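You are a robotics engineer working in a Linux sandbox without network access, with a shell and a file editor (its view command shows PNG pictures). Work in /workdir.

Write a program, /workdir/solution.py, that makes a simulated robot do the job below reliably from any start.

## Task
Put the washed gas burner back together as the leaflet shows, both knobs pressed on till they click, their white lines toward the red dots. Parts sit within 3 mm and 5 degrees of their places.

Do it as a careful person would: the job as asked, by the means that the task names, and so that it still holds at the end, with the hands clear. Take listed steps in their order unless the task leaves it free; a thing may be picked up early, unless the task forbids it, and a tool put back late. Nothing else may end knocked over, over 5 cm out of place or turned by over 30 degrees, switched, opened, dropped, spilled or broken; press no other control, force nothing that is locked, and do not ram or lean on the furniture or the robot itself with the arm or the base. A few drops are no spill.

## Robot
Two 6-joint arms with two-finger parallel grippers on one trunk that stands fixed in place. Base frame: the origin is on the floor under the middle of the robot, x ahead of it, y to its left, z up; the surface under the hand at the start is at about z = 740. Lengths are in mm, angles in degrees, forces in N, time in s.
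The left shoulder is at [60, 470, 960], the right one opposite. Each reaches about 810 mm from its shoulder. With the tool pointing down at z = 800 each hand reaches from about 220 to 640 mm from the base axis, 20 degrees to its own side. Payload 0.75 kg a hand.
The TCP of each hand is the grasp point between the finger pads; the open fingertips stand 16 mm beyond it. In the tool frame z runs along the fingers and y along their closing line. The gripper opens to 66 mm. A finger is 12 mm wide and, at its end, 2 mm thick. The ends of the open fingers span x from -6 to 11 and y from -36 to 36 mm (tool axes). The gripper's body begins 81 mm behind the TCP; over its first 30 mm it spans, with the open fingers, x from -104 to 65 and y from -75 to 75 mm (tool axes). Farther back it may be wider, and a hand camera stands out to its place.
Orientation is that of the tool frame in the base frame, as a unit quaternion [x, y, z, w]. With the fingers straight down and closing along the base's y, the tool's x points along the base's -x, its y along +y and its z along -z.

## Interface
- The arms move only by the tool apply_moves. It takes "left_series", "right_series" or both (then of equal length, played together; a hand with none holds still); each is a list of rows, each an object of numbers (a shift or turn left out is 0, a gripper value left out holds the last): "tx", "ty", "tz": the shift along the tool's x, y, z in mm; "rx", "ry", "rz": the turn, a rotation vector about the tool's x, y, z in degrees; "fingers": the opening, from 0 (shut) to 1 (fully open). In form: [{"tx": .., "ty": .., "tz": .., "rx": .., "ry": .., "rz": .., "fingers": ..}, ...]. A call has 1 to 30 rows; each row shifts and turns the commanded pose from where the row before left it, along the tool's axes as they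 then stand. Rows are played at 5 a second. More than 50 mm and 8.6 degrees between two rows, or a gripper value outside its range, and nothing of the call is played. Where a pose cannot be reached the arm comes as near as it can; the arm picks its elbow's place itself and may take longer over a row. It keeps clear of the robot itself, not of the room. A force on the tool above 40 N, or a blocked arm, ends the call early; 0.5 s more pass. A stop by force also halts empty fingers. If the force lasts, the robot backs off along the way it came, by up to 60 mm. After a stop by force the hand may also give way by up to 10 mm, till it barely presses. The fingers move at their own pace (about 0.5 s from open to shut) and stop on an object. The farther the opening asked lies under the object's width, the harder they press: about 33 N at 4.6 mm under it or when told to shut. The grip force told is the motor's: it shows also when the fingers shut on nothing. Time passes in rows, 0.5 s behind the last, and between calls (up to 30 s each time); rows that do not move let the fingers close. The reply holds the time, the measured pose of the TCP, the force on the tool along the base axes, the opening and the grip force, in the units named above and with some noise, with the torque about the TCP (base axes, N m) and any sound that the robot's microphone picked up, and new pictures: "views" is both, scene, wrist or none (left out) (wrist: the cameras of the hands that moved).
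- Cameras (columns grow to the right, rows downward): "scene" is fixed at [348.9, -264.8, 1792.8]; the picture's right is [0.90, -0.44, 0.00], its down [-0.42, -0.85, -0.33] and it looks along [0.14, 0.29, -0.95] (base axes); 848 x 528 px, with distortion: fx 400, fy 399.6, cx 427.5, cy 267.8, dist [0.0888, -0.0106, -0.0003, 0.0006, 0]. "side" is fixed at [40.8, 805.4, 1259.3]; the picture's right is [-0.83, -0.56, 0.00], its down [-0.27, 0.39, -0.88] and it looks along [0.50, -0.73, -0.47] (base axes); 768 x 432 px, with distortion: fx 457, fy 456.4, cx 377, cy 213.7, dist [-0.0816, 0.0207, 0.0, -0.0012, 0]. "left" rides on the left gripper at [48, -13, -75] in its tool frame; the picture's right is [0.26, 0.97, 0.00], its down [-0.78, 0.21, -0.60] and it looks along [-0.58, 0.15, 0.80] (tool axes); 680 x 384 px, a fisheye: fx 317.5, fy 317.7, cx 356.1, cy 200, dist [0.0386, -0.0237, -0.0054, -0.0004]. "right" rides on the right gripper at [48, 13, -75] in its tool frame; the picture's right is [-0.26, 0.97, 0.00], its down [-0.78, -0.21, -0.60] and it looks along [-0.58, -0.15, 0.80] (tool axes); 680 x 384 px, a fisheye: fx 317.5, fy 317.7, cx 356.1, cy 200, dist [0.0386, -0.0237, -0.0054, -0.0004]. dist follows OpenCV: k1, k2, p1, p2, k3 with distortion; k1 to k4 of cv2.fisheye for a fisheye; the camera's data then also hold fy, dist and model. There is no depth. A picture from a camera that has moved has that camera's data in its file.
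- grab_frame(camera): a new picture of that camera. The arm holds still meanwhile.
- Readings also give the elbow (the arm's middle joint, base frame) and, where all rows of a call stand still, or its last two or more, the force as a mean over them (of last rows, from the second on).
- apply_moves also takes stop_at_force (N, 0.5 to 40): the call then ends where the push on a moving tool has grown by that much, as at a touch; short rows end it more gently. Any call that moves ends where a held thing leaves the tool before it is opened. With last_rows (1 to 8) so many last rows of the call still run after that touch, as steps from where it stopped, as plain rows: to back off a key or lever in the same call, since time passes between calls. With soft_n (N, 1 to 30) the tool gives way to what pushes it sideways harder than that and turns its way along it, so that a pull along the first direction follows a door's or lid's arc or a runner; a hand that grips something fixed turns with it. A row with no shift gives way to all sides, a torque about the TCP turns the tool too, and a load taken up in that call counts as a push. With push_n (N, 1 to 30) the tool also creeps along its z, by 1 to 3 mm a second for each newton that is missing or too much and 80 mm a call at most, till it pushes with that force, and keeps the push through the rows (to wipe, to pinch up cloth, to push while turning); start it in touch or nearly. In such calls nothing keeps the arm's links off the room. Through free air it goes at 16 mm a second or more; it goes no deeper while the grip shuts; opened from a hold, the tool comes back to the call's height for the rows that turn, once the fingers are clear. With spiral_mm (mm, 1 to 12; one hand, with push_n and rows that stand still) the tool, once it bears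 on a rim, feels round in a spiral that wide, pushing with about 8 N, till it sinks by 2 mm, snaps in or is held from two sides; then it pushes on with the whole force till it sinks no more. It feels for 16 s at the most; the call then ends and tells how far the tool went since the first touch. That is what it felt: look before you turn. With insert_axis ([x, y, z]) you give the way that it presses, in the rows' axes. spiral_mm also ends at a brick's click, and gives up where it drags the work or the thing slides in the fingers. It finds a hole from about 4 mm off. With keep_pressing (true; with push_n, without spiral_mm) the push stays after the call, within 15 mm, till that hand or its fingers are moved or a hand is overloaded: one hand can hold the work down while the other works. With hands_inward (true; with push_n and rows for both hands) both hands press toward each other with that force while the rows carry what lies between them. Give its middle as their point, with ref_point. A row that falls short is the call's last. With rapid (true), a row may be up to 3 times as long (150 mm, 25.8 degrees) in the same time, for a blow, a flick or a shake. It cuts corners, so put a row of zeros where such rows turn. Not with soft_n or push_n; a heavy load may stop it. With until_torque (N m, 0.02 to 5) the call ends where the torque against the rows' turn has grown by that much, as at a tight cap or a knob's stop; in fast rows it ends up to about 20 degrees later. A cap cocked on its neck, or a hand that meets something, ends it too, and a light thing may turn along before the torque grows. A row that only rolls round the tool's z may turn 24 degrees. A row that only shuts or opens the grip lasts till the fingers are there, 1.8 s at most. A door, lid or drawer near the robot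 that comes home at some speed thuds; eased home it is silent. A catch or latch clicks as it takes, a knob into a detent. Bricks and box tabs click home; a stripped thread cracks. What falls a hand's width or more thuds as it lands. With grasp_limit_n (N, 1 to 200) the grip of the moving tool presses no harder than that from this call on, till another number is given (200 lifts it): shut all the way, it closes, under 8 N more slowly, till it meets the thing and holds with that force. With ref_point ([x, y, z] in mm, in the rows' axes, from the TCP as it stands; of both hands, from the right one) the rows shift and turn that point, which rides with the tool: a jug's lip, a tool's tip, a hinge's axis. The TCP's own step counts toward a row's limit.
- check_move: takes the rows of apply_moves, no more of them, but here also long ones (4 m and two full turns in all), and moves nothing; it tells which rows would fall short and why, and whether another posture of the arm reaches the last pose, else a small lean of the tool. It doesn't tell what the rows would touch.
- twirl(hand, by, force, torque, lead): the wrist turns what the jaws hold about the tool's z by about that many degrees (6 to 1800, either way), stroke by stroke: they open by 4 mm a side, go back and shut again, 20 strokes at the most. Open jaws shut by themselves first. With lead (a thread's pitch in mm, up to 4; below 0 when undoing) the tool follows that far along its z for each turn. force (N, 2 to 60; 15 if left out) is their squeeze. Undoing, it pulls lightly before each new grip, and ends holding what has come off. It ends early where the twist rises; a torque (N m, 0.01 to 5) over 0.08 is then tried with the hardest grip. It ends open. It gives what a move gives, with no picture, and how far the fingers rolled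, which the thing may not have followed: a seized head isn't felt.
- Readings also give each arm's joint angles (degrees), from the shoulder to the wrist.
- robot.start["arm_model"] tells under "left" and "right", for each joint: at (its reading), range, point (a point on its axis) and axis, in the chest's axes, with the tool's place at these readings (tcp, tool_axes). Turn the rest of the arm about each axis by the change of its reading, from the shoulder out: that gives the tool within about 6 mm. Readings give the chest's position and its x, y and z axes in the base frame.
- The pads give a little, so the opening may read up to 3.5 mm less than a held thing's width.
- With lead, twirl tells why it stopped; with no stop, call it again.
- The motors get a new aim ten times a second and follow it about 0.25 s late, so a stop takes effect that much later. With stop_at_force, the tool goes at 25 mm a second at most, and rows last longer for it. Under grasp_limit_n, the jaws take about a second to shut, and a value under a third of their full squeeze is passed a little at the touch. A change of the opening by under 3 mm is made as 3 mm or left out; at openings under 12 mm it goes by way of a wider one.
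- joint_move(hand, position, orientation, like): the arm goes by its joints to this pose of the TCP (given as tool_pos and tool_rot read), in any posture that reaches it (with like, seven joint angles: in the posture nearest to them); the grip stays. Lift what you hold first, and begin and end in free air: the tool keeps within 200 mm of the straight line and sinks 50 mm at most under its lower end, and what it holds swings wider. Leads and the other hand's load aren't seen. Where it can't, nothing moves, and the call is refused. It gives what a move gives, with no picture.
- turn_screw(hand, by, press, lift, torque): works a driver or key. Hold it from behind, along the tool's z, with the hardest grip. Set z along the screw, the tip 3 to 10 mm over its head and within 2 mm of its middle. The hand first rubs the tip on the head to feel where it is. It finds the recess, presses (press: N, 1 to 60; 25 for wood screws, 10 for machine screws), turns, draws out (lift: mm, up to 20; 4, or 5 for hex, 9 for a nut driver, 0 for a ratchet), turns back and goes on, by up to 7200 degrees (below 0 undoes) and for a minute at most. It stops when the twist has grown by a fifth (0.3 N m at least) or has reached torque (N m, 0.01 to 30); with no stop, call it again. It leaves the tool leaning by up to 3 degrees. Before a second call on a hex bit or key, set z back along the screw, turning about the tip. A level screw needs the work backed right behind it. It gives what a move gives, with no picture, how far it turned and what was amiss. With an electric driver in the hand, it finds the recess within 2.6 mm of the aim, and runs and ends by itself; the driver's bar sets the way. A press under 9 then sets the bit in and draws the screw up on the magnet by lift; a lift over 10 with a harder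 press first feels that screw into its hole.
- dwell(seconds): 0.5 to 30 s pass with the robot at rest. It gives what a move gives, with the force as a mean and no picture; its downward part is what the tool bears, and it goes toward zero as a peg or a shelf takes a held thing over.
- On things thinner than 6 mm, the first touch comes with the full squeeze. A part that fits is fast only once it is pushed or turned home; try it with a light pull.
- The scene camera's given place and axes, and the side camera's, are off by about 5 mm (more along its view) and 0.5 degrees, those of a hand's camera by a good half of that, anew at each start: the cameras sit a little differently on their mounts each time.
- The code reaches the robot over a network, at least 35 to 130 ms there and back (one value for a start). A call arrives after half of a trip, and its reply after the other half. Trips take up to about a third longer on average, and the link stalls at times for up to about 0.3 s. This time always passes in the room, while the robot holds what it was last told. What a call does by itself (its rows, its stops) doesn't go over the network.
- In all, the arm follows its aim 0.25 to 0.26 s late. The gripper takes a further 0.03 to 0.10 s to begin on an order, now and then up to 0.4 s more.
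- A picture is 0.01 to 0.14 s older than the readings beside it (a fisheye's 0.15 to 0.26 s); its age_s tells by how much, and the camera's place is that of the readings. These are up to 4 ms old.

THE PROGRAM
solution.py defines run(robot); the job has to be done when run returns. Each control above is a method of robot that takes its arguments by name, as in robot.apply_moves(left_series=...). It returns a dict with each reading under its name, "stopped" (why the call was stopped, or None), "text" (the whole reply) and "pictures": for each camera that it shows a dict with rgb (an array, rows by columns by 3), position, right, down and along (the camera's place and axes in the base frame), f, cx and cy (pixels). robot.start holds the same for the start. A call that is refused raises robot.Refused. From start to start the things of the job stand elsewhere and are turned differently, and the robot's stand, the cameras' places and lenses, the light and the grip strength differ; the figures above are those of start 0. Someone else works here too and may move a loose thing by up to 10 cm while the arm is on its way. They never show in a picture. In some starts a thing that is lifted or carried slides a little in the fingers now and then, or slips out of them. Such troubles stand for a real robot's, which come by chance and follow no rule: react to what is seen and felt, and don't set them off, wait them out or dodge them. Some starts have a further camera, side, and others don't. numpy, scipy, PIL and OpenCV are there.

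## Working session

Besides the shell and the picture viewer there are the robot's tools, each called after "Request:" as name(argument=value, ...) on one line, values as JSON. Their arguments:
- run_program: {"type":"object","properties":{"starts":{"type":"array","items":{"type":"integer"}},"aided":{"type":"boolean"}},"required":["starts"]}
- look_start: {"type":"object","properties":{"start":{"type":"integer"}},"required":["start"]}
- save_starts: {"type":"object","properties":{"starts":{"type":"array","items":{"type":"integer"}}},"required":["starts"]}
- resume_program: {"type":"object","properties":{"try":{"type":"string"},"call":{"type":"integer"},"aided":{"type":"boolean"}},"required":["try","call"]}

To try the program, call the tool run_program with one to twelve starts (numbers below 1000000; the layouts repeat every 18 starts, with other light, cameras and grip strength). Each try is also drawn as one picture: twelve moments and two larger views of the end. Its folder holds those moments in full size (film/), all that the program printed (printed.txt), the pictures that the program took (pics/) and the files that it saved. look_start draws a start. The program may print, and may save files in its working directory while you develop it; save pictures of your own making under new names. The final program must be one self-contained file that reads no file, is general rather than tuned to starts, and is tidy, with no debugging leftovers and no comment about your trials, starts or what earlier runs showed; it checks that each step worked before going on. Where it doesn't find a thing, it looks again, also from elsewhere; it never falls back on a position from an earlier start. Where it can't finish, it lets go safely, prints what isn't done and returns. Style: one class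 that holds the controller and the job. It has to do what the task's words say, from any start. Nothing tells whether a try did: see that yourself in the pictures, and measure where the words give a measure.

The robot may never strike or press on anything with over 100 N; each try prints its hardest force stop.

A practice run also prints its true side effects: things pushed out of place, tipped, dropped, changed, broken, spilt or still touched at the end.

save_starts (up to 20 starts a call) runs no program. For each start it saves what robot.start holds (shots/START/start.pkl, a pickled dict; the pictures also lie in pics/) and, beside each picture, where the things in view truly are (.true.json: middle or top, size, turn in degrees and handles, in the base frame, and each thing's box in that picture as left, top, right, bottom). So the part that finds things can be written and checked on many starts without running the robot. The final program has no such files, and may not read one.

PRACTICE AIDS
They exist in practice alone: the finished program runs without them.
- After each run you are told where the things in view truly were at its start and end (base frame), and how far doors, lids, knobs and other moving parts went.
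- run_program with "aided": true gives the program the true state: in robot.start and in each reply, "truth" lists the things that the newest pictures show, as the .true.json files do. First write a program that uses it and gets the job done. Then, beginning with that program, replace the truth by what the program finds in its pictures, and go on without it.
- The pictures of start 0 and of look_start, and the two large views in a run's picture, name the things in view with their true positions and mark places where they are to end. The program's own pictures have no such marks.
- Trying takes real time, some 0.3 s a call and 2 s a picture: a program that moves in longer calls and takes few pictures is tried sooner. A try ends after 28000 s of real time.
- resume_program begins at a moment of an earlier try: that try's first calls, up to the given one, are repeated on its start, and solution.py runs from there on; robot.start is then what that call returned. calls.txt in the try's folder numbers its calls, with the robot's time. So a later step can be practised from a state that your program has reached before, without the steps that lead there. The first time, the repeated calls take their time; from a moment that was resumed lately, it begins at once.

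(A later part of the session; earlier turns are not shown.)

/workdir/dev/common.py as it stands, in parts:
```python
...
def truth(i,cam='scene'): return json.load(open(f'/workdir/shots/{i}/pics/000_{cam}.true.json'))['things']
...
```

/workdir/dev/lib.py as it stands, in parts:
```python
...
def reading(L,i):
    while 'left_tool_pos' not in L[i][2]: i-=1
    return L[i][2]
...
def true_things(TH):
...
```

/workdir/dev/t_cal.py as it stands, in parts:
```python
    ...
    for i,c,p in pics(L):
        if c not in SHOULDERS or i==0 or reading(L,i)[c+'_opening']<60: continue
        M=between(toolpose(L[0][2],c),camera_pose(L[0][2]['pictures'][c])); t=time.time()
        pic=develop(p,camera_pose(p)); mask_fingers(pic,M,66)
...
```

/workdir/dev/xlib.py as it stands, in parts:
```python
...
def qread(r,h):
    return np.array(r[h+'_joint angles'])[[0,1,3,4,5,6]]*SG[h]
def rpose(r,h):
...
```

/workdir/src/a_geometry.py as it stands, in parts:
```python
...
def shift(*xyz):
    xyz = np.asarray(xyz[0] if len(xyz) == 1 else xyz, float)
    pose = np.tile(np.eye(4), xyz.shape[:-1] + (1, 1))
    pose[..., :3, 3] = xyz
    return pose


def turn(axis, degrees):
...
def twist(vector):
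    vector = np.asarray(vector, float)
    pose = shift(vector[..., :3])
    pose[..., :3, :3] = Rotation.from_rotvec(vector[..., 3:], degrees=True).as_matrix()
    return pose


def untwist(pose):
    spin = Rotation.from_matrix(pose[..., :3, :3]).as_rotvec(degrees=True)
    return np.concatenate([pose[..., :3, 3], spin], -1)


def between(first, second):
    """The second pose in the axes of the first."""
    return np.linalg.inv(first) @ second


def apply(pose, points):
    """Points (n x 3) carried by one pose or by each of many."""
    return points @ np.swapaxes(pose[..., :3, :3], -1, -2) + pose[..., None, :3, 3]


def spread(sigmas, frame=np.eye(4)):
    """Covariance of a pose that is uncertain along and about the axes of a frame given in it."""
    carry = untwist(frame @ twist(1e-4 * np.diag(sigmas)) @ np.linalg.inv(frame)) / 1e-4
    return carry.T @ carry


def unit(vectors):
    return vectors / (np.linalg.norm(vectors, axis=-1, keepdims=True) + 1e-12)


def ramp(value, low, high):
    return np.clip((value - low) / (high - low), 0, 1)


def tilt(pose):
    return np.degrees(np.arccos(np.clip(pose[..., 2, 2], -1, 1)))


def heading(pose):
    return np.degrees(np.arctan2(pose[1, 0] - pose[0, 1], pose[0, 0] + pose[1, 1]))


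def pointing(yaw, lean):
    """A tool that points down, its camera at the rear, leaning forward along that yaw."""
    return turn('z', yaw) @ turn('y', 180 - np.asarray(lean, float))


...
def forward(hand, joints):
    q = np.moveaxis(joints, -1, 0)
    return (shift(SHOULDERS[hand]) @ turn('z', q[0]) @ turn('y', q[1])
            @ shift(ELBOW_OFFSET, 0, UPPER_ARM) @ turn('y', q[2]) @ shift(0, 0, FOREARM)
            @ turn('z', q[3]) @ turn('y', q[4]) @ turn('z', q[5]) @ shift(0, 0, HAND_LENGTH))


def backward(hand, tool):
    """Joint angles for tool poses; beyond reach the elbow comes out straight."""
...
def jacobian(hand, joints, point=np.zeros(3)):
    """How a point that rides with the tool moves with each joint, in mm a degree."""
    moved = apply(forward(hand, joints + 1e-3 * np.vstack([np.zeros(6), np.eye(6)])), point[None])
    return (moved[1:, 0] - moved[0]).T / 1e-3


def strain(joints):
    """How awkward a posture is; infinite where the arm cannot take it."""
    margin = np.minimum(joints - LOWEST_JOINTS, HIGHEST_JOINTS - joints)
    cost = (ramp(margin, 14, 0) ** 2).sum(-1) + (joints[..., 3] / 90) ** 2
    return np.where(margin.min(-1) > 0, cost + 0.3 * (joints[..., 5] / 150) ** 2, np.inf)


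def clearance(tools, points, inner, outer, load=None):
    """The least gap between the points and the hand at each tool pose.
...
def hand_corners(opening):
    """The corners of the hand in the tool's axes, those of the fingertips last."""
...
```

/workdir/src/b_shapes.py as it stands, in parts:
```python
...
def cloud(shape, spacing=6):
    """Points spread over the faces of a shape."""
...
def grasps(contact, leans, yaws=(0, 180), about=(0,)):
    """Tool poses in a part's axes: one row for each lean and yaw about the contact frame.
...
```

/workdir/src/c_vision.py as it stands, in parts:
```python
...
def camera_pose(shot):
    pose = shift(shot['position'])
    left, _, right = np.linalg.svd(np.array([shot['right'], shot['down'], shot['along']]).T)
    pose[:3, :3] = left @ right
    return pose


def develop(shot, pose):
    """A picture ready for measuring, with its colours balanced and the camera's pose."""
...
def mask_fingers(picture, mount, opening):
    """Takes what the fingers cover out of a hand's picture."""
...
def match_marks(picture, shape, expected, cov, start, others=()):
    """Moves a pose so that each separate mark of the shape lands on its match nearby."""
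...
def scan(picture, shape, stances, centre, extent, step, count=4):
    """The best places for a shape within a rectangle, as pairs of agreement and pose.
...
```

```bash
cd /workdir/src && cat > d_job.py <<'E'
# -------------------------------------------------------------------------------------------- job

ROW = ('tx', 'ty', 'tz', 'rx', 'ry', 'rz')
FULL_OPENING = 66.0
APPROACH = 32          # the way along the fingers to a grasp and back from it
HOVER = 14             # the gap under a part at the last look before it goes in
REGRASP = 3.0          # what one more grasp costs in a plan
PARKED = {'left': shift(290, 620, 1010) @ pointing(30, 0),
          'right': shift(290, -620, 1010) @ pointing(-30, 0)}

# What is calibrated: for each arm six joint offsets and the twist of its camera, then the base.
ARM_SIGMAS = [1, 1, 1, 3, 3, 3, 2.5, 2.5, 4, 0.35, 0.35, 0.35]
BASE_SIGMAS = [25, 25, 0.7, 5]
VIEW_SIGMAS = [0.3, 0.3, 0.3, 0.08, 0.08, 0.08]   # what is left unexplained in each picture

BODY_POINTS = cloud(BASE_BODY + GAS_INLET, 10)
BASE_POINTS = np.vstack([cloud(BASE, 5), BODY_POINTS[BODY_POINTS[:, 2] > -45]])
RIM_POINTS, HOLDER_POINTS = cloud(TRAY_RIM), cloud(HOLDER)
LEAFLET_POINTS, STAND_POINTS = cloud(LEAFLET, 20), cloud(ROBOT_STAND, 20)


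class Setback(Exception):
    """A step did not work out."""


class BurnerJob:
    """Calibrates both arms on the burner's base, then fits the parts one by one."""

    def __init__(self, robot):
        self.robot = robot
        self.arms = [self._new_arm(name, first) for name, first in (('left', 0), ('right', 12))]
        self.state = np.zeros(28)
        self.cov = np.diag(np.array(2 * ARM_SIGMAS + BASE_SIGMAS, float) ** 2)
        self.prior, self.views = None, []
        self.scene_fix = {}
        self.trays, self.holders, self.leaflet = [], [], None
        self.parts = []

    def _new_arm(self, name, first):
        start = self.robot.start
        arm = Record(name=name, joint_slots=np.s_[first:first + 6],
                     camera_slots=np.s_[first + 6:first + 12], middle=np.zeros(6), held=None)
        self._read(arm, start)
        arm.command = arm.joints
        arm.mount = between(forward(name, arm.joints), camera_pose(start['pictures'][name]))
        return arm

    # ---------------------------------------------------------------------------------- the robot

    @staticmethod
    def _read(arm, reply):
        """Takes over the joint angles, sharpened by the finer reading of the tool's place."""
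        joints = np.array(reply[arm.name + '_joint angles'])[[0, 1, 3, 4, 5, 6]]
        joints = joints * JOINT_SIGNS[arm.name]
        rates = jacobian(arm.name, joints)
        miss = reply[arm.name + '_tool_pos'] - forward(arm.name, joints)[:3, 3]
        arm.joints = joints + rates.T @ np.linalg.solve(rates @ rates.T + 6 * np.eye(3), miss)
        arm.opening = reply[arm.name + '_opening']

    def _tool(self, arm, joints=None):
        joints = arm.joints if joints is None else joints
        return forward(arm.name, joints + self.state[arm.joint_slots])

    def _joints(self, arm, tool):
        return backward(arm.name, tool) - self.state[arm.joint_slots]

    def _mount(self, arm):
        return arm.mount @ twist(self.state[arm.camera_slots])

    def _play(self, arm, commands, opening=None, rest=1, **options):
        """Sends the arm through these joint commands. Returns the last reply."""
        chain = [arm.command]
        for command in commands:
            step = untwist(between(*forward(arm.name, np.array([chain[-1], command]))))
            pieces = int(max(np.linalg.norm(step[:3]) / 46, np.linalg.norm(step[3:]) / 8)) + 1
            chain += list(np.linspace(chain[-1], command, pieces + 1)[1:])
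        chain = np.array(chain + [chain[-1]] * rest)
        poses = forward(arm.name, chain)
        rows = [dict(zip(ROW, step)) for step in untwist(between(poses[:-1], poses[1:])).tolist()]
        if opening is not None:
            rows[0]['fingers'] = float(np.clip(opening / FULL_OPENING, 0, 1))
        for first in range(0, len(rows), 30):
            reply = self.robot.apply_moves(**{arm.name + '_series': rows[first:first + 30]}, **options)
            self._read(arm, reply)
            if reply['stopped'] or 'out of reach' in reply['text']:
                arm.command = arm.joints + arm.middle
                raise Setback(f'the {arm.name} arm was stopped ({reply["stopped"] or "out of reach"})')
        arm.command = chain[-1]
        return reply

    def _follow(self, arm, path, opening=None, free=True):
        """Moves along a path of joint angles, with each command led ahead by the joint's friction."""
        path = np.vstack([arm.joints, path])
        steps = untwist(between(*(forward(arm.name, ends) for ends in (path[:-1], path[1:]))))
        length = np.r_[0, np.cumsum(np.maximum(np.linalg.norm(steps[:, :3], axis=1) / 36,
                                               np.linalg.norm(steps[:, 3:], axis=1) / 7) + 1e-9)]
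        eased = 1 - np.cos(np.linspace(0, np.pi, int(1.57 * length[-1] + 0.8) + 2))
        path = np.array([np.interp(eased / 2 * length[-1], length, q) for q in path.T]).T
        lag, way, commands = arm.command - arm.joints, np.zeros(6), []
        last = path[0]
        for k in range(1, len(path)):
            ahead = path[min(k + 2, len(path) - 1)] - path[k - 1]
            turning = (np.abs(ahead) > 0.025) & (np.sign(ahead) != way)
            last = np.where(turning, path[k - 1], last)
            way = np.where(turning, np.sign(ahead), way)
            lag = np.where(turning, arm.middle + way * JOINT_PLAY, lag)
            commands += [path[0] + lag, path[1] + lag] if k == 1 else [path[k] + lag]
        self._play(arm, commands, opening)
        if free:
            lag = arm.command - arm.joints
            stuck = np.clip(arm.middle, lag - JOINT_PLAY, lag + JOINT_PLAY)
            arm.middle = np.where((arm.joints - last) * way > 0.08, lag - way * JOINT_PLAY, stuck)

    def _straight(self, arm, start, goal):
        """Joint angles along the straight way between two tool poses."""
        step = untwist(between(start, goal))
        return self._joints(arm, start @ twist(np.linspace(0, 1, 9)[1:, None] * step))

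    def _move(self, arm, goal, opening=None, free=True):
        self._follow(arm, self._straight(arm, self._tool(arm), goal), opening, free)

    def _settle(self, arm, goal, point, within):
        """Brings a point that rides with the tool to its goal, sideways within so many mm."""
        for _ in range(6):
            miss = (apply(goal, point[None]) - apply(self._tool(arm), point[None]))[0]
            if abs(miss[2]) > 1.2 + within or np.hypot(*miss[:2]) > 3:
                self._move(arm, goal)
            elif np.hypot(*miss[:2]) > within:
                rates = jacobian(arm.name, arm.joints + self.state[arm.joint_slots], point)
                share = np.array([0.4, 0, 0, 0.4, 1, 0])
                step = share * (np.linalg.pinv(rates[:2] * share) @ miss[:2])
                self._follow(arm, arm.joints + np.clip(step, -1, 1))
            else:
                break
        return (apply(goal, point[None]) - apply(self._tool(arm), point[None]))[0]

    def _raised(self, arm, tool, height):
        """The tool pose lifted to a height, and drawn in as far as its reach then asks."""
        lifted = shift(0, 0, max(height - tool[2, 3], 0)) @ tool
        wrist = lifted[:3, 3] - HAND_LENGTH * lifted[:3, 2] - SHOULDERS[arm.name]
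        excess = np.hypot(*wrist[:2]) - np.sqrt(max(597 ** 2 - wrist[2] ** 2, 0))
        return shift(*-unit(wrist[:2]) * max(excess, 0), 0) @ lifted

    def _travel(self, arm, goal, opening=None):
        """Goes up, across and down to a tool pose, high enough to clear everything."""
        start, points = self._tool(arm), self._obstacles(arm.held)
        load = arm.held and (arm.held.grip, arm.held.kind.low, arm.held.kind.high)
        wide = max(arm.opening, opening or 0)
        best = None
        for lift in (0, 25, 50, 80, 120, 170):
            height = max(start[2, 3], goal[2, 3]) + lift
            up, over = self._raised(arm, start, height), self._raised(arm, goal, height)
            across = np.linspace(self._joints(arm, up), self._joints(arm, over), 24)
            tools = self._tool(arm, across)
            gap = min(clearance(tools, points, 0, wide, load).min(), self._headroom(tools, wide).min())
            if best is None or gap > best[0] + 3:
                best = gap, [self._straight(arm, start, up), across, self._straight(arm, over, goal)]
            if gap > 25:
                break
        path = np.clip(np.vstack(best[1]), LOWEST_JOINTS - 4, HIGHEST_JOINTS + 2)
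        self._follow(arm, path, opening)

    def _park(self, arm):
        """Takes the arm out of the way, to where its command is known exactly again."""
        goal = PARKED[arm.name]
        if np.linalg.norm((forward(arm.name, arm.joints) - goal)[:3, 3]) > 40:
            self._travel(arm, self._tool(arm, backward(arm.name, goal)), FULL_OPENING)
            reply = self.robot.joint_move(hand=arm.name, position=goal[:3, 3].tolist(),
                                          orientation=Rotation.from_matrix(goal[:3, :3]).as_quat().tolist())
            self._read(arm, reply)
            arm.command = backward(arm.name, goal)

    def _take_turn(self, arm):
        for other in self.arms:
            if other is not arm:
                self._park(other)

    # ---------------------------------------------------------------------------------- the room

    @property
    def base(self):
        return shift(self.state[24:27]) @ turn('z', self.state[27])

    def _floor(self, points):
        """The height of what lies under each point: the plate, a tray or the table."""
        heights = np.full(points.shape[:-1], TABLE)
        for pose, mesh, top in [(tray, TRAY[0], TRAY_FLOOR) for tray in self.trays] + [
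                (self.base, BASE_BODY[0], PLATE)]:
            own = apply(np.linalg.inv(pose), points)[..., :2]
            inside = (own > mesh.points.min(0)[:2]) & (own < mesh.points.max(0)[:2])
            heights[inside.all(-1)] = top
        return heights + self.state[26] - PLATE

    def _headroom(self, tools, opening):
        """How far the hand stays above the floor; the fingertips may come 8 mm closer."""
        corners = apply(tools, hand_corners(opening))
        heights = corners[..., 2] - self._floor(corners)
        heights[:, -8:] += np.repeat((4, 8), 4) * (heights[:, -8:] > 0.8)
        return heights.min(1)

    def _obstacles(self, leave_out=None):
        clouds = [STAND_POINTS, apply(self.base, BASE_POINTS)]
        clouds += [apply(tray, RIM_POINTS) for tray in self.trays]
        clouds += [apply(holder, HOLDER_POINTS) for holder in self.holders]
        clouds += [apply(part.pose, part.kind.points) for part in self.parts
                   if part is not leave_out and part.pose is not None]
        if self.leaflet is not None:
            clouds.append(apply(self.leaflet, LEAFLET_POINTS))
        return np.vstack(clouds)

    def _screens(self, picture, leave_out=None):
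        """The shapes that may hide something in a picture."""
        return [(part.kind.shape[:1], part.pose) for part in self.parts
                if part is not leave_out and part.pose is not None] + [(BASE_BODY, self.base)] * (
                    leave_out is not None)

    # ----------------------------------------------------------------------------------- looking

    def _look(self, arm):
        shot = self.robot.grab_frame(camera=arm.name)['pictures'][arm.name]
        picture = develop(shot, self._tool(arm) @ self._mount(arm))
        mask_fingers(picture, self._mount(arm), arm.opening)
        picture.arm, picture.joints = arm, arm.joints
        if arm.held:
            arm.held.pose = self._tool(arm) @ arm.held.grip
        return picture

    def _overview(self, camera='scene'):
        shot = self.robot.grab_frame(camera=camera)['pictures'][camera]
        return develop(shot, self.scene_fix.get(camera, np.eye(4)) @ camera_pose(shot))

    def _viewpoints(self, arm, target, distance, margin=22):
        """Tool poses from which the hand's camera faces a point, and how awkward each is."""
        turns = np.array([pointing(yaw, lean) for yaw in range(0, 360, 20)
                          for lean in (-35, -20, -5, 10, 25, 40)])
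        sights = (turns @ self._mount(arm))[:, :3]
        tools = shift(target - distance * sights[..., 2] - sights[..., 3]) @ turns
        costs = strain(self._joints(arm, tools))
        tools, costs = tools[costs < np.inf], costs[costs < np.inf]
        if len(tools):
            gaps = np.minimum(clearance(tools, self._obstacles(), 0, FULL_OPENING),
                              self._headroom(tools, FULL_OPENING))
            tools, costs = tools[gaps > margin], costs[gaps > margin]
        return tools, costs

    def _base_views(self, arm, joints, state):
        """The base's pose in a camera's axes, and how it changes with the calibrated values."""
        states = state + 1e-3 * np.vstack([np.zeros(28), np.eye(28)])
        cameras = (forward(arm.name, joints + states[:, arm.joint_slots]) @ arm.mount
                   @ twist(states[:, arm.camera_slots]))
        views = between(cameras, shift(states[:, 24:27]) @ turn('z', states[:, 27]))
        return views[0], untwist(between(views[0], views[1:])).T / 1e-3

    def _measure_base(self, picture, search=0):
        """Measures the base in a hand's picture and refines the calibration with it.

        Returns the base's pose as this picture shows it, or None where it does not show it.
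        """
        view, rates = self._base_views(picture.arm, picture.joints, self.state)
        noise = spread(VIEW_SIGMAS, np.linalg.inv(view))
        cov, start, screens = rates @ self.cov @ rates.T + noise, None, self._screens(picture)
        if search:
            stances = [shift(0, 0, self.state[26]) @ turn('z', self.state[27] + angle)
                       for angle in range(-9, 10, 3)]
            places = scan(picture, BASE, stances, self.state[24:26], (search, search), 4, 1)
            if not places:
                return None
            start = match_marks(picture, BASE, self.base, cov, places[0][1], screens)
        result = fit(picture, BASE, self.base, cov, start, screens, (3, 2, 1.5))
        if result.quality < 0.5 or result.count < (120 if search else 25):
            return None
        soften = np.linalg.inv(np.eye(6) + result.info @ noise)
        seen = between(picture.pose, result.pose)
        self.views.append((picture.arm, picture.joints, seen, soften @ result.info, soften @ result.pull))
        self._adjust()
        picture.pose = self._tool(picture.arm, picture.joints) @ self._mount(picture.arm)
        return picture.pose @ seen

    def _adjust(self):
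        """Solves for the calibration that best explains all views of the base."""
        first, weight = self.prior
        for _ in range(3):
            info, pull = weight.copy(), weight @ (first - self.state)
            for arm, joints, seen, view_info, view_pull in self.views:
                view, rates = self._base_views(arm, joints, self.state)
                info += rates.T @ view_info @ rates
                pull += rates.T @ (view_info @ untwist(between(view, seen)) + view_pull)
            step = np.linalg.solve(info, pull)
            self.state = self.state + step
            if np.abs(step).max() < 0.3:
                break
        self.cov = np.linalg.inv(info)

    def _calibrate(self, arm):
        """Looks at the base from well-spread orientations of the hand."""
        self._take_turn(arm)
        used, good = [], 0
        for attempt in range(12):
            target = apply(self.base, np.array([(-55., 0, 0)]))[0]
            distance = (200, 250)[attempt % 2] if good else 270
            tools, costs = self._viewpoints(arm, target, distance, 25 if good > 1 else 45)
            apart = [np.linalg.norm(untwist(between(earlier, tools))[:, 3:], axis=1) for earlier in used]
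            if used:
                costs = costs - np.minimum(np.min(apart, 0), 90) / 15
            used.append(tools[costs.argmin()])
            self._travel(arm, used[-1], FULL_OPENING)
            picture = self._look(arm)
            good += self._measure_base(picture, 70 if good < 4 else 0) is not None
            if good == 7:
                return
        raise Setback(f'the {arm.name} camera does not find the base')

    def _measure(self, part, picture, start=None):
        """Refines a resting part's pose with a picture. Returns how well the picture shows it."""
        cov = part.cov + spread(VIEW_SIGMAS, between(part.pose, picture.pose))
        result = fit(picture, part.kind.shape, part.pose, cov, start, self._screens(picture, part))
        if result.quality > 0.45 and result.count > 20:
            part.pose, part.cov = result.pose, result.cov
            return result.quality
        return 0

    # ----------------------------------------------------------------------------------- finding

    def _find_base(self):
        picture = self._overview()
        stances = [shift(0, 0, PLATE) @ turn('z', angle) for angle in range(-20, 21, 5)]
        merit, pose = scan(picture, BASE, stances, (500, 0), (220, 280), 4, 1)[0]
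        pose = fit(picture, BASE, pose, spread([5, 5, 0.01, 0.01, 0.01, 4]), reaches=(3, 2, 1.5)).pose
        self.state[24:] = *pose[:3, 3], heading(pose)
        self.prior = self.state.copy(), np.linalg.inv(self.cov)
        self._find_fixtures(picture)
        return picture

    def _find_fixtures(self, picture):
        x, y = self.state[24:26]
        stances = [shift(0, 0, TABLE) @ turn('z', angle) for angle in range(-15, 16, 3)]
        self.trays = []
        for side in (1, -1):
            merit, pose = scan(picture, TRAY, stances, (x - 20, y + side * 310), (130, 120), 5, 1)[0]
            self.trays.append(fit(picture, TRAY, pose, spread([8, 8, 0.1, 0.1, 0.1, 2])).pose)
        stances = [shift(0, 0, TABLE + 2) @ turn('z', angle) for angle in range(-24, 25, 3)]
        merit, pose = scan(picture, LEAFLET, stances, (x + 230, y), (80, 200), 8, 1)[0]
        self.leaflet = pose if merit > 0.4 else shift(x + 190, y, TABLE)

    def _sightings(self, kind, picture, centre, extent, count):
        stances = [shift(0, 0, TRAY_FLOOR) @ turn('z', angle) for angle in kind.turns]
        places = scan(picture, kind.marks, stances, centre, extent, 3, count)
        result = []
        for merit, pose in places:
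            floor = self._floor(pose[None, :3, 3])[0]
            if floor < PLATE - 10:
                result.append((merit, pose))
        return result

    def _survey(self, picture):
        for kind, count, tray in ((BOWL, 1, 0), (HEAD, 1, 0), (TUBE, 2, 0), (KNOB, 2, 0), (RING, 1, 1),
                                  (PRONG, 4, 1), (CROWN, 1, 1), (CAP, 1, 1)):
            tray = self.trays[tray]
            places = self._sightings(kind, picture, tray[:2, 3] + (50, 0), (230, 200), count + 3)
            inlet = apply(self.base, np.array([(122., -70, -40)]))[0]
            places = [(m, p) for m, p in places if np.linalg.norm((p[:3, 3] - inlet)[:2]) > 45]
            for merit, pose in places[:count]:
                self.parts.append(Record(kind=kind, pose=pose, cov=None, seat=None, merit=merit))
                if kind is PRONG:
                    self.holders.append(pose)

    def _locate(self, part):
        """Looks at a part from above with the nearer hand and measures where it stands."""
        kind = part.kind
        target = apply(part.pose, (kind.low + kind.high)[None] / 2)[0]
        arm = min(self.arms, key=lambda arm: np.linalg.norm(target - SHOULDERS[arm.name]))
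        self._take_turn(arm)
        tools, costs = self._viewpoints(arm, target, 150 + 0.7 * np.ptp([kind.low, kind.high], axis=0).max())
        sights = (between(part.pose, tools) @ self._mount(arm))[:, :3, 2]
        wanted = (0.45, 0.55, 0.7) if kind is PRONG else (0, 0, 1)
        costs = costs + 4 * np.linalg.norm(np.abs(sights) - wanted, axis=1)
        costs += np.abs(self._joints(arm, tools) - arm.joints)[:, 5] / 150
        self._travel(arm, tools[costs.argmin()], FULL_OPENING)
        picture = self._look(arm)
        for merit, pose in self._sightings(kind, picture, part.pose[:2, 3], (20, 20), 1):
            pose = shift(0, 0, self._floor(pose[None, :3, 3])[0] - pose[2, 3]) @ pose
            lean = 2.5 if kind is PRONG else 0.3
            part.pose, part.cov = pose, spread([5, 5, 1.5, lean, lean, 8])
            if self._measure(part, picture):
                return
        raise Setback(f'the {kind.name} is not where it was seen')

    # ---------------------------------------------------------------------------------- planning

    def _handling(self, arm, part, pose, lift):
        """The cost of each grasp of a part at a pose, from which it is lifted by so much."""
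        kind, points = part.kind, self._obstacles(part)
        points = points[np.linalg.norm(points - pose[:3, 3], axis=1) < 260]
        points = points[kind.skin.query(apply(np.linalg.inv(pose), points), distance_upper_bound=6)[0] > 5]
        tools = pose @ kind.grasps
        stages = [tools, tools @ shift(0, 0, -APPROACH), shift(0, 0, lift) @ tools]
        costs = np.max([strain(self._joints(arm, stage)) for stage in stages], 0)
        costs += (tilt(tools @ turn('x', 180)) / 42) ** 2
        for width, opening in set(zip(kind.widths, kind.openings)):
            which = (costs < np.inf) & ((kind.widths == width) & (kind.openings == opening))[:, None]
            if which.any():
                gaps = np.min([clearance(stage[which], points, width, opening) for stage in stages]
                              + [self._headroom(tools[which], opening) + 3], 0)
                costs[which] += np.where(gaps > 2.5, 4 * ramp(gaps, 16, 2.5) ** 2, np.inf)
        return costs

    def _waystations(self, part):
        """Poses in which a part may be set down on its way, to be gripped anew."""
        if part.kind is PRONG:
            taken = [other.pose[:2, 3] for other in self.parts if other.seat is not None and other is not part]
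            free = [self.base @ socket for socket in SOCKETS]
            free = [pose for pose in free if all(np.linalg.norm(pose[:2, 3] - at) > 20 for at in taken)]
            return [(pose @ turn('z', angle), PRONG.entry) for pose in free for angle in (0, 180)]
        if part.kind is KNOB:
            return [(part.pose @ turn('z', angle), 0) for angle in range(45, 360, 45)]
        return []

    def _plan(self, part, seat):
        """The first leg of the cheapest way to the seat: arm, grasp, where to, and its entry."""
        entry = part.kind.entry
        stations = [(part.pose, entry if part.kind is PRONG else 0), (seat, entry)]

        def table(station):
            return np.array([self._handling(arm, part, station[0], station[1] + HOVER) for arm in self.arms])

        tables = [table(station) for station in stations]
        if (tables[0].min(2) + tables[1].min(2)).min() > 3 + REGRASP:
            stations += self._waystations(part)
            tables += [table(station) for station in stations[2:]]
        least = np.array(tables).min(3)
        legs = (least[:, None] + least[None]).min((2, 3))
        onward = np.where(np.arange(len(stations)) == 1, 0, np.inf)
        for _ in range(2):
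            onward = np.minimum(onward, (legs + onward).min(1) + REGRASP)
        totals = legs[0] + onward
        stop = 1 + totals[1:].argmin()
        if totals[stop] == np.inf:
            raise Setback(f'no grasp takes the {part.kind.name} to its place')
        hand, row = np.unravel_index((least[0] + least[stop]).argmin(), least[0].shape)
        return Record(arm=self.arms[hand], row=row, column=tables[0][hand, row].argmin(), final=stop == 1,
                      goal=stations[stop][0], entry=stations[stop][1], cost=totals[stop],
                      goal_column=tables[stop][hand, row].argmin())

    # ---------------------------------------------------------------------------------- handling

    def _pick(self, part, leg):
        arm, kind = leg.arm, part.kind
        grasp, width = kind.grasps[leg.row, leg.column], kind.widths[leg.row]
        self._take_turn(arm)
        self._travel(arm, part.pose @ grasp @ shift(0, 0, -APPROACH), kind.openings[leg.row])
        before = part.pose
        if not self._measure(part, self._look(arm)):
            raise Setback(f'the {kind.name} is not where it was seen')
        if kind.round:
            grasp = turn('z', heading(before) - heading(part.pose)) @ grasp
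        goal = part.pose @ grasp
        self._move(arm, goal @ shift(0, 0, -20))
        self._settle(arm, goal @ shift(0, 0, -20), PAD[:3, 3], 1.0)
        self._move(arm, goal)
        miss = self._settle(arm, goal, PAD[:3, 3], 0.6)
        if np.linalg.norm(miss) > 3:
            raise Setback(f'the fingers do not get round the {kind.name}')
        stance = part.pose
        self._play(arm, [], 0, rest=3)
        if not width - 5 < arm.opening < width + 2.5:
            raise Setback(f'the fingers did not close on the {kind.name}')
        slip = untwist(between(self._tool(arm), stance) @ grasp) * (1, 0, 1, 0, 1, 0)
        part.grip = twist(slip) @ np.linalg.inv(grasp)
        sway = 3 if kind in (BOWL, RING) else 0.7
        part.cov = spread([1, 0.8, 1, sway, sway, sway], grasp @ PAD)
        part.hold = Record(width=width, opening=kind.openings[leg.row], grasp=grasp, row=leg.row)
        arm.held = part
        self._move(arm, shift(0, 0, 30) @ self._tool(arm))

    def _measure_held(self, arm, picture):
        part = arm.held
        result = fit(picture, part.kind.shape, part.pose, part.cov, reaches=(8, 5, 3, 2, 1.5))
        if result.quality < 0.4:
            raise Setback(f'the {part.kind.name} is not seen in the hand')
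        part.pose, part.cov = result.pose, result.cov
        part.grip = between(self._tool(arm), part.pose)

    def _insert(self, arm, leg):
        part = arm.held
        kind = part.kind
        seat = between(self.base, leg.goal)
        if kind.round:
            wanted = leg.goal @ kind.grasps[leg.row, leg.goal_column]
            seat = seat @ turn('z', heading(between(leg.goal, wanted @ part.grip)))

        def tool(base, height):
            return shift(0, 0, height) @ base @ seat @ np.linalg.inv(part.grip)

        self._travel(arm, tool(self.base, leg.entry + HOVER))
        for attempt in range(3):
            picture = self._look(arm)
            self._measure_held(arm, picture)
            base = self._measure_base(picture)
            base = self.base if base is None else base
            tip = part.grip[:3, 3]
            self._move(arm, tool(base, leg.entry + 8))
            self._move(arm, tool(base, leg.entry + 3))
            self._settle(arm, tool(base, leg.entry + 3), tip, 0.25)
            drop = (self._tool(arm) @ part.grip - base @ seat)[2, 3]
            self._move(arm, shift(0, 0, -drop - 4) @ self._tool(arm), free=False)
            left = (self._tool(arm) @ part.grip - base @ seat)[:3, 3]
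            if left[2] < 2:
                return
            self._move(arm, tool(base, leg.entry + HOVER))
        raise Setback(f'the {kind.name} does not go in')

    def _let_go(self, arm):
        part = arm.held
        self._play(arm, [arm.joints + arm.middle])
        part.pose, arm.held = self._tool(arm) @ part.grip, None
        self._play(arm, [], part.hold.opening, rest=2)
        self._move(arm, self._tool(arm) @ shift(0, 0, -APPROACH))
        part.cov = spread([1, 1, 2, 2, 2, 2])
        return self._measure(part, self._look(arm))

    def _fit_part(self, part, seat):
        self._locate(part)
        while True:
            leg = self._plan(part, self.base @ seat)
            self._pick(part, leg)
            self._insert(leg.arm, leg)
            self._let_go(leg.arm)
            if leg.final:
                part.seat = seat
                return

    def prepare(self):
        self.state[24:] = 500, 0, PLATE, 0
        for arm in self.arms:
            self._park(arm)
        picture = self._find_base()
        self._survey(picture)
        seen = self.base
        for arm in self.arms[::-1]:
            self._calibrate(arm)
        fix = self.scene_fix['scene'] = self.base @ np.linalg.inv(seen)
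        self.trays = [fix @ pose for pose in self.trays]
        self.holders = [fix @ pose for pose in self.holders]
        self.leaflet = fix @ self.leaflet
        for part in self.parts:
            part.pose = fix @ part.pose


E
cd ../dev; cat > t_plan.py <<'E'
from lib import *
import sys
class R: pass
def world(i):
    r=R(); r.start=load(i); J=BurnerJob(r); B,TH=true_things(truth(i)); J.state[24:]=*B[:3,3],heading(B)
    s=r.start['pictures']['scene']; J._find_fixtures(develop(s,camera_pose(s)))
    tr=[t for t in truth(i) if 'tray' in t['name']]
    if len(tr)==2: J.trays=[shift(*t['centre'][:2],740)@turn('z',t['yaw']+90) for t in tr]
    J.parts=[Record(kind=k,pose=T,seat=None) for k,T in TH]; J.holders=[T for k,T in TH if k is PRONG]
    return J
STEPS=[(BOWL,np.eye(4)),*[(TUBE,n) for n in NOZZLES],(HEAD,shift(0,0,20.2)),(RING,shift(0,0,55.5)),(CROWN,shift(0,0,55.5)),(CAP,shift(0,0,73.6)),*[(PRONG,s) for s in SOCKETS],*[(KNOB,s) for s in SPINDLES]]
if __name__=='__main__':
  for i in map(int,sys.argv[1:]) if len(sys.argv)>1 else range(18):
    J=world(i); out=[]; t=time.time()
    for k,seat in STEPS:
        cands=[p for p in J.parts if p.kind is k and p.seat is None]
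        part=min(cands,key=lambda p:p.pose[0,3]+0.05*p.pose[1,3]); txt=k.name.split()[-1][:4]+':'
        for n in range(5):
            try: leg=J._plan(part,J.base@seat)
            except Setback as e: txt+='FAIL'; part.pose=J.base@seat; break
            g=k.grasps[leg.row,leg.column]
            txt+='%s%d%s'%(leg.arm.name[0].upper(),tilt(g@turn('x',180)),'e' if k is PRONG and k.widths[leg.row]>10 else '')+('(%.1f)'%leg.cost if n==0 else '')
            part.pose=leg.goal
            if leg.final: break
            u=between(J.base,leg.goal); txt+='>'+(('F' if u[0,3]>0 else 'N')+('L' if u[1,3]>0 else 'R')+('r' if u[:2,0]@u[:2,3]<0 else '')+'>' if k is PRONG else '')
        part.seat=seat; out.append(txt)
    print(i,'%.0fs'%(time.time()-t),' '.join(out),flush=True)
E
python t_plan.py
```

```text
0 2s bowl:L37(5.5) tube:L20(3.3) tube:L10(4.9) head:L20(0.6) ring:R48(8.9) crow:R48(5.7) cap:R48(6.4) pron:R10(6.8)>NRr>L44e pron:R20(7.2)>NR>L44e pron:R50e(6.2) pron:R34(2.4) knob:L0(2.3) knob:L0(1.5)
1 2s bowl:L37(5.5) tube:L0(2.7) tube:L10(7.3) head:L0(0.1) ring:R34(6.1) crow:R42(5.0) cap:R42(6.3) pron:R10(4.1)>NRr>L10 pron:R20(3.7)>NR>L0 pron:R44e(3.4) pron:R20(0.6) knob:L0(1.5) knob:L0(1.5)
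2 2s bowl:L37(5.7) tube:L48(8.1) tube:L42(8.1) head:L42(3.2) ring:R19(3.8) crow:R20(3.4) cap:R27(3.9) pron:R0(6.6)>NRr>L50e pron:R0(6.3)>NRr>R44e pron:FAIL pron:R44e(3.6) knob:L35(6.3) knob:L10(2.1)
3 2s bowl:L37(5.6) tube:L19(3.7) tube:L20(3.1) head:L20(0.9) ring:R10(3.7) crow:R20(3.2) cap:R19(4.6) pron:R0(6.1)>NRr>L44e pron:R0(5.9)>NR>L44e pron:R44e(6.0) pron:R0(0.1) knob:L10(2.9) knob:L0(1.6)
4 3s bowl:L37(5.9) tube:L0(2.6) tube:L0(2.8) head:L0(0.0) ring:R48(7.9) crow:R48(5.9) cap:R42(9.1) pron:R20(3.9)>NR>L10 pron:R10(3.5)>NRr>L0 pron:R44e(3.4) pron:R20(0.8) knob:L0(1.5) knob:L0(1.5)
5 2s bowl:L37(5.8) tube:L27(3.8) tube:L20(3.1) head:L19(1.0) ring:R19(4.0) crow:R27(3.6) cap:R27(4.2) pron:R0(6.1)>NRr>L44e pron:R0(5.9)>NR>L44e pron:R0(6.0)>NR>R44e pron:R20(0.7) knob:L10(2.3) knob:L0(1.5)
6 2s bowl:L37(5.7) tube:L27(5.8) tube:L27(3.8) head:L27(1.5) ring:R0(3.4) crow:R10(2.6) cap:R10(2.9) pron:R27(1.6) pron:R0(6.1)>NR>L44e pron:R0(6.8)>NR>R44e pron:R0(0.1) knob:L20(3.1) knob:L0(1.5)
7 3s bowl:L37(6.1) tube:L0(2.6) tube:L0(2.7) head:L0(0.0) ring:R48(8.6) crow:R42(6.2) cap:R48(6.1) pron:R20(3.9)>NR>L10 pron:R20(3.8)>NR>L0 pron:R44e(3.6) pron:R20(0.8) knob:L0(1.4) knob:L0(1.5)
8 2s bowl:L37(5.5) tube:L10(2.7) tube:L27(4.0) head:L10(0.1) ring:R27(4.9) crow:R27(4.0) cap:R35(4.4) pron:R44e(10.8)>NLr>L44e pron:R10(6.0)>NR>R44e pron:R44e(4.1) pron:R10(0.2) knob:L0(1.4) knob:L0(1.5)
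9 2s bowl:L37(5.4) tube:L27(4.1) tube:L20(6.5) head:L27(1.3) ring:R0(3.2) crow:R10(2.4) cap:R10(2.9) pron:R27(1.2) pron:R19(1.0) pron:R19(1.2) pron:R0(0.1) knob:L20(3.6) knob:L0(1.5)
10 2s bowl:L37(5.5) tube:L27(3.9) tube:L34(4.6) head:L19(1.1) ring:R0(3.3) crow:R10(3.0) cap:R10(2.8) pron:R27(1.3) pron:R0(5.9)>NR>L44e pron:FAIL pron:R0(0.1) knob:L10(2.3) knob:L0(1.7)
11 1s bowl:L37(5.8) tube:L27(4.0) tube:L27(3.6) head:L27(1.3) ring:R54(10.0) crow:R54(6.9) cap:R54(8.2) pron:FAIL pron:FAIL pron:R56e(6.6) pron:FAIL knob:L10(5.0) knob:L0(1.5)
12 3s bowl:L37(5.6) tube:L0(2.6) tube:L20(3.2) head:L0(0.0) ring:L27(5.5) crow:R42(5.2) cap:R42(5.8) pron:R10(4.1)>NRr>L10 pron:R20(3.7)>NR>L0 pron:R44e(3.5) pron:R20(0.6) knob:L10(3.0) knob:L0(1.5)
13 2s bowl:L37(5.5) tube:L27(4.0) tube:L20(3.6) head:L27(1.3) ring:R0(3.4) crow:R10(2.5) cap:R10(3.6) pron:R27(1.9) pron:R0(5.9)>NR>L44e pron:R0(6.6)>NR>R44e pron:R0(0.1) knob:L19(3.3) knob:L0(1.6)
14 3s bowl:L37(5.7) tube:L10(2.8) tube:L10(5.6) head:L0(0.0) ring:L27(5.5) crow:R42(5.0) cap:R42(5.9) pron:R10(3.5)>NRr>L0 pron:R20(3.7)>NR>L0 pron:R44e(3.3) pron:R20(0.7) knob:L0(1.4) knob:L0(1.5)
15 3s bowl:L37(5.7) tube:L10(2.8) tube:L10(3.1) head:L10(0.1) ring:R19(4.5) crow:R27(3.7) cap:R27(7.6) pron:R0(4.6)>NR>L19 pron:R0(4.4)>NR>L19 pron:R44e(4.3) pron:R10(0.2) knob:L0(1.5) knob:L0(1.5)
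16 3s bowl:L37(6.0) tube:L0(2.7) tube:L0(5.1) head:L0(0.0) ring:R20(4.5) crow:R27(3.6) cap:R27(4.6) pron:R0(3.5)>NR>L10 pron:R0(3.4)>NR>L10 pron:R44e(4.8) pron:R0(0.1) knob:L0(3.3) knob:L0(1.5)
17 2s bowl:L37(5.5) tube:L27(4.1) tube:L27(4.4) head:L27(1.3) ring:R10(3.5) crow:R10(3.0) cap:R20(5.7) pron:R34(2.7) pron:R0(5.9)>NR>L44e pron:R0(6.2)>NR>R44e pron:R0(0.1) knob:L27(5.4) knob:L0(1.5)
```

```bash
cd /workdir; ls; wc -l src/*.py dev/*.py; cat src/a_geometry.py
```

```text
dev
pics
runs
shots
solution.py
src
start0
v
   166 src/a_geometry.py
   156 src/b_shapes.py
   284 src/c_vision.py
   548 src/d_job.py
    50 dev/common.py
    54 dev/errmodel.py
    23 dev/errmodel2.py
    39 dev/fitbase.py
    57 dev/fitparts.py
    24 dev/fric.py
    35 dev/lib.py
    15 dev/stiff.py
    17 dev/t1.py
    10 dev/t2.py
    15 dev/t_cal.py
     8 dev/t_h.py
    13 dev/t_l.py
    27 dev/t_plan.py
    25 dev/t_scan.py
   238 dev/vis.py
    36 dev/x1.py
    34 dev/x2.py
    48 dev/x3.py
    77 dev/xlib.py
  1999 total
"""Puts the washed gas burner back together in the order of its leaflet.

Lengths are in mm and angles in degrees. A pose is a 4 x 4 matrix, a twist is a shift followed by
a rotation vector, and the covariance of a pose is that of a twist in the thing's own axes.
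Things are found and measured by laying the outlines of their shapes on the edges in a picture.
"""
from itertools import product
from types import SimpleNamespace as Record

import cv2
import numpy as np
from scipy.spatial import cKDTree
from scipy.spatial.transform import Rotation

# ------------------------------------------------------------------------------------------ poses


def shift(*xyz):
    xyz = np.asarray(xyz[0] if len(xyz) == 1 else xyz, float)
    pose = np.tile(np.eye(4), xyz.shape[:-1] + (1, 1))
    pose[..., :3, 3] = xyz
    return pose


def turn(axis, degrees):
    angle = np.radians(degrees)
    i, j = {'x': (1, 2), 'y': (2, 0), 'z': (0, 1)}[axis]
    pose = np.tile(np.eye(4), np.shape(angle) + (1, 1))
    pose[..., i, i] = pose[..., j, j] = np.cos(angle)
    pose[..., j, i], pose[..., i, j] = np.sin(angle), -np.sin(angle)
    return pose


def twist(vector):
    vector = np.asarray(vector, float)
    pose = shift(vector[..., :3])
    pose[..., :3, :3] = Rotation.from_rotvec(vector[..., 3:], degrees=True).as_matrix()
    return pose


def untwist(pose):
    spin = Rotation.from_matrix(pose[..., :3, :3]).as_rotvec(degrees=True)
    return np.concatenate([pose[..., :3, 3], spin], -1)


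def between(first, second):
    """The second pose in the axes of the first."""
    return np.linalg.inv(first) @ second


def apply(pose, points):
    """Points (n x 3) carried by one pose or by each of many."""
    return points @ np.swapaxes(pose[..., :3, :3], -1, -2) + pose[..., None, :3, 3]


def spread(sigmas, frame=np.eye(4)):
    """Covariance of a pose that is uncertain along and about the axes of a frame given in it."""
    carry = untwist(frame @ twist(1e-4 * np.diag(sigmas)) @ np.linalg.inv(frame)) / 1e-4
    return carry.T @ carry


def unit(vectors):
    return vectors / (np.linalg.norm(vectors, axis=-1, keepdims=True) + 1e-12)


def ramp(value, low, high):
    return np.clip((value - low) / (high - low), 0, 1)


def tilt(pose):
    return np.degrees(np.arccos(np.clip(pose[..., 2, 2], -1, 1)))


def heading(pose):
    return np.degrees(np.arctan2(pose[1, 0] - pose[0, 1], pose[0, 0] + pose[1, 1]))


def pointing(yaw, lean):
    """A tool that points down, its camera at the rear, leaning forward along that yaw."""
    return turn('z', yaw) @ turn('y', 180 - np.asarray(lean, float))


# ------------------------------------------------------------------------------------------- arms

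SHOULDERS = {'left': np.array([60., 470, 960]), 'right': np.array([60., -470, 960])}
JOINT_SIGNS = {'left': np.array([-1, 1, 1, -1, 1, -1]), 'right': np.ones(6)}
UPPER_ARM, ELBOW_OFFSET, FOREARM, HAND_LENGTH = 300, 59.55, 300, 199.8
LOWEST_JOINTS = np.array([-120, -70, 23, -115, 14, -168])
HIGHEST_JOINTS = np.array([120, 66, 155, 115, 122, 168])
JOINT_PLAY = np.array([0.15, 0.75, 0.35, 0.08, 0.15, 0.08])   # lag by friction, to either side
JOINT_STIFFNESS = np.array([43, 265, 227, 78, 37, 10.4])      # N m / rad

# The hand in the tool's axes. A finger's sections are z, x from, x to, y from and y to (outward
# from half the opening); the boxes of the body are x from, x to, half of y, z from and z to.
FINGER = np.array([(-82, -31, 28, 3, 27), (-58, -31, 33, 2.5, 27), (-46, -26, 33, 2, 27),
                   (-39, -22, 24, 2, 22), (0, -6, 13, 0.3, 7), (16, 0, 9.5, 0, 2)])
HAND_BODY = np.array([(-35, 32, 75, -112, -74), (40, 64, 26, -100, -60),
                      (-104, -35, 26, -130, -82), (-42, 42, 40, -240, -110)])
PAD = shift(4, 0, 9)   # the place on the fingers that is laid against a part


def forward(hand, joints):
    q = np.moveaxis(joints, -1, 0)
    return (shift(SHOULDERS[hand]) @ turn('z', q[0]) @ turn('y', q[1])
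            @ shift(ELBOW_OFFSET, 0, UPPER_ARM) @ turn('y', q[2]) @ shift(0, 0, FOREARM)
            @ turn('z', q[3]) @ turn('y', q[4]) @ turn('z', q[5]) @ shift(0, 0, HAND_LENGTH))


def backward(hand, tool):
    """Joint angles for tool poses; beyond reach the elbow comes out straight."""
    wrist = tool[..., :3, 3] - HAND_LENGTH * tool[..., :3, 2] - SHOULDERS[hand]
    x, y, z = np.moveaxis(wrist, -1, 0)
    upper, bend = np.hypot(UPPER_ARM, ELBOW_OFFSET), np.arctan2(ELBOW_OFFSET, UPPER_ARM)
    span = np.clip(np.linalg.norm(wrist, axis=-1), 50, upper + FOREARM - 1e-6)
    rise = np.arccos((upper ** 2 + span ** 2 - FOREARM ** 2) / (2 * upper * span))
    fold = np.arccos((span ** 2 - upper ** 2 - FOREARM ** 2) / (2 * upper * FOREARM))
    arm = np.degrees([np.arctan2(y, x), np.arctan2(np.hypot(x, y), z) - rise - bend, fold + bend])
    rest = between(turn('z', arm[0]) @ turn('y', arm[1] + arm[2]), tool)
    return np.stack([*arm, np.degrees(np.arctan2(rest[..., 1, 2], rest[..., 0, 2])), tilt(rest),
                     np.degrees(np.arctan2(rest[..., 2, 1], -rest[..., 2, 0]))], -1)


def jacobian(hand, joints, point=np.zeros(3)):
    """How a point that rides with the tool moves with each joint, in mm a degree."""
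    moved = apply(forward(hand, joints + 1e-3 * np.vstack([np.zeros(6), np.eye(6)])), point[None])
    return (moved[1:, 0] - moved[0]).T / 1e-3


def strain(joints):
    """How awkward a posture is; infinite where the arm cannot take it."""
    margin = np.minimum(joints - LOWEST_JOINTS, HIGHEST_JOINTS - joints)
    cost = (ramp(margin, 14, 0) ** 2).sum(-1) + (joints[..., 3] / 90) ** 2
    return np.where(margin.min(-1) > 0, cost + 0.3 * (joints[..., 5] / 150) ** 2, np.inf)


def clearance(tools, points, inner, outer, load=None):
    """The least gap between the points and the hand at each tool pose.

    The fingers count at all openings from inner to outer. A load is the pose of a held part in
    the tool's axes and the two corners of the box that it fills.
    """
    centres = tools[:, :3, 3]
    near = np.all((points > centres.min(0) - 170) & (points < centres.max(0) + 170), 1)
    local = apply(np.linalg.inv(tools), np.vstack([points[near], (0, 0, 0)])).astype(np.float32)
    x, y, z = local[..., 0], np.abs(local[..., 1]), local[..., 2]
    x0, x1, _, y1 = (np.interp(z, FINGER[:, 0], column) for column in FINGER.T[1:])
    gap = np.maximum.reduce([x0 - x, x - x1, inner / 2 - y, y - y1 - outer / 2,
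                             z - FINGER[-1, 0], FINGER[0, 0] - z])
    for x0, x1, half, z0, z1 in HAND_BODY:
        gap = np.minimum(gap, np.maximum.reduce([x0 - x, x - x1, y - half, z0 - z, z - z1]))
    if load is not None:
        pose, low, high = load
        own = apply(np.linalg.inv(pose), local)
        gap = np.minimum(gap, np.maximum(low - own, own - high).max(-1))
    return gap.min(1)


def hand_corners(opening):
    """The corners of the hand in the tool's axes, those of the fingertips last."""
    body = [(x, side * half, z) for x0, x1, half, z0, z1 in HAND_BODY
            for x, side, z in product((x0, x1), (1, -1), (z0, z1))]
    fingers = [(x, side * (opening / 2 + y1), z) for z, x0, x1, _, y1 in FINGER
               for x, side in product((x0, x1), (1, -1))]
    return np.array(body + fingers)
```

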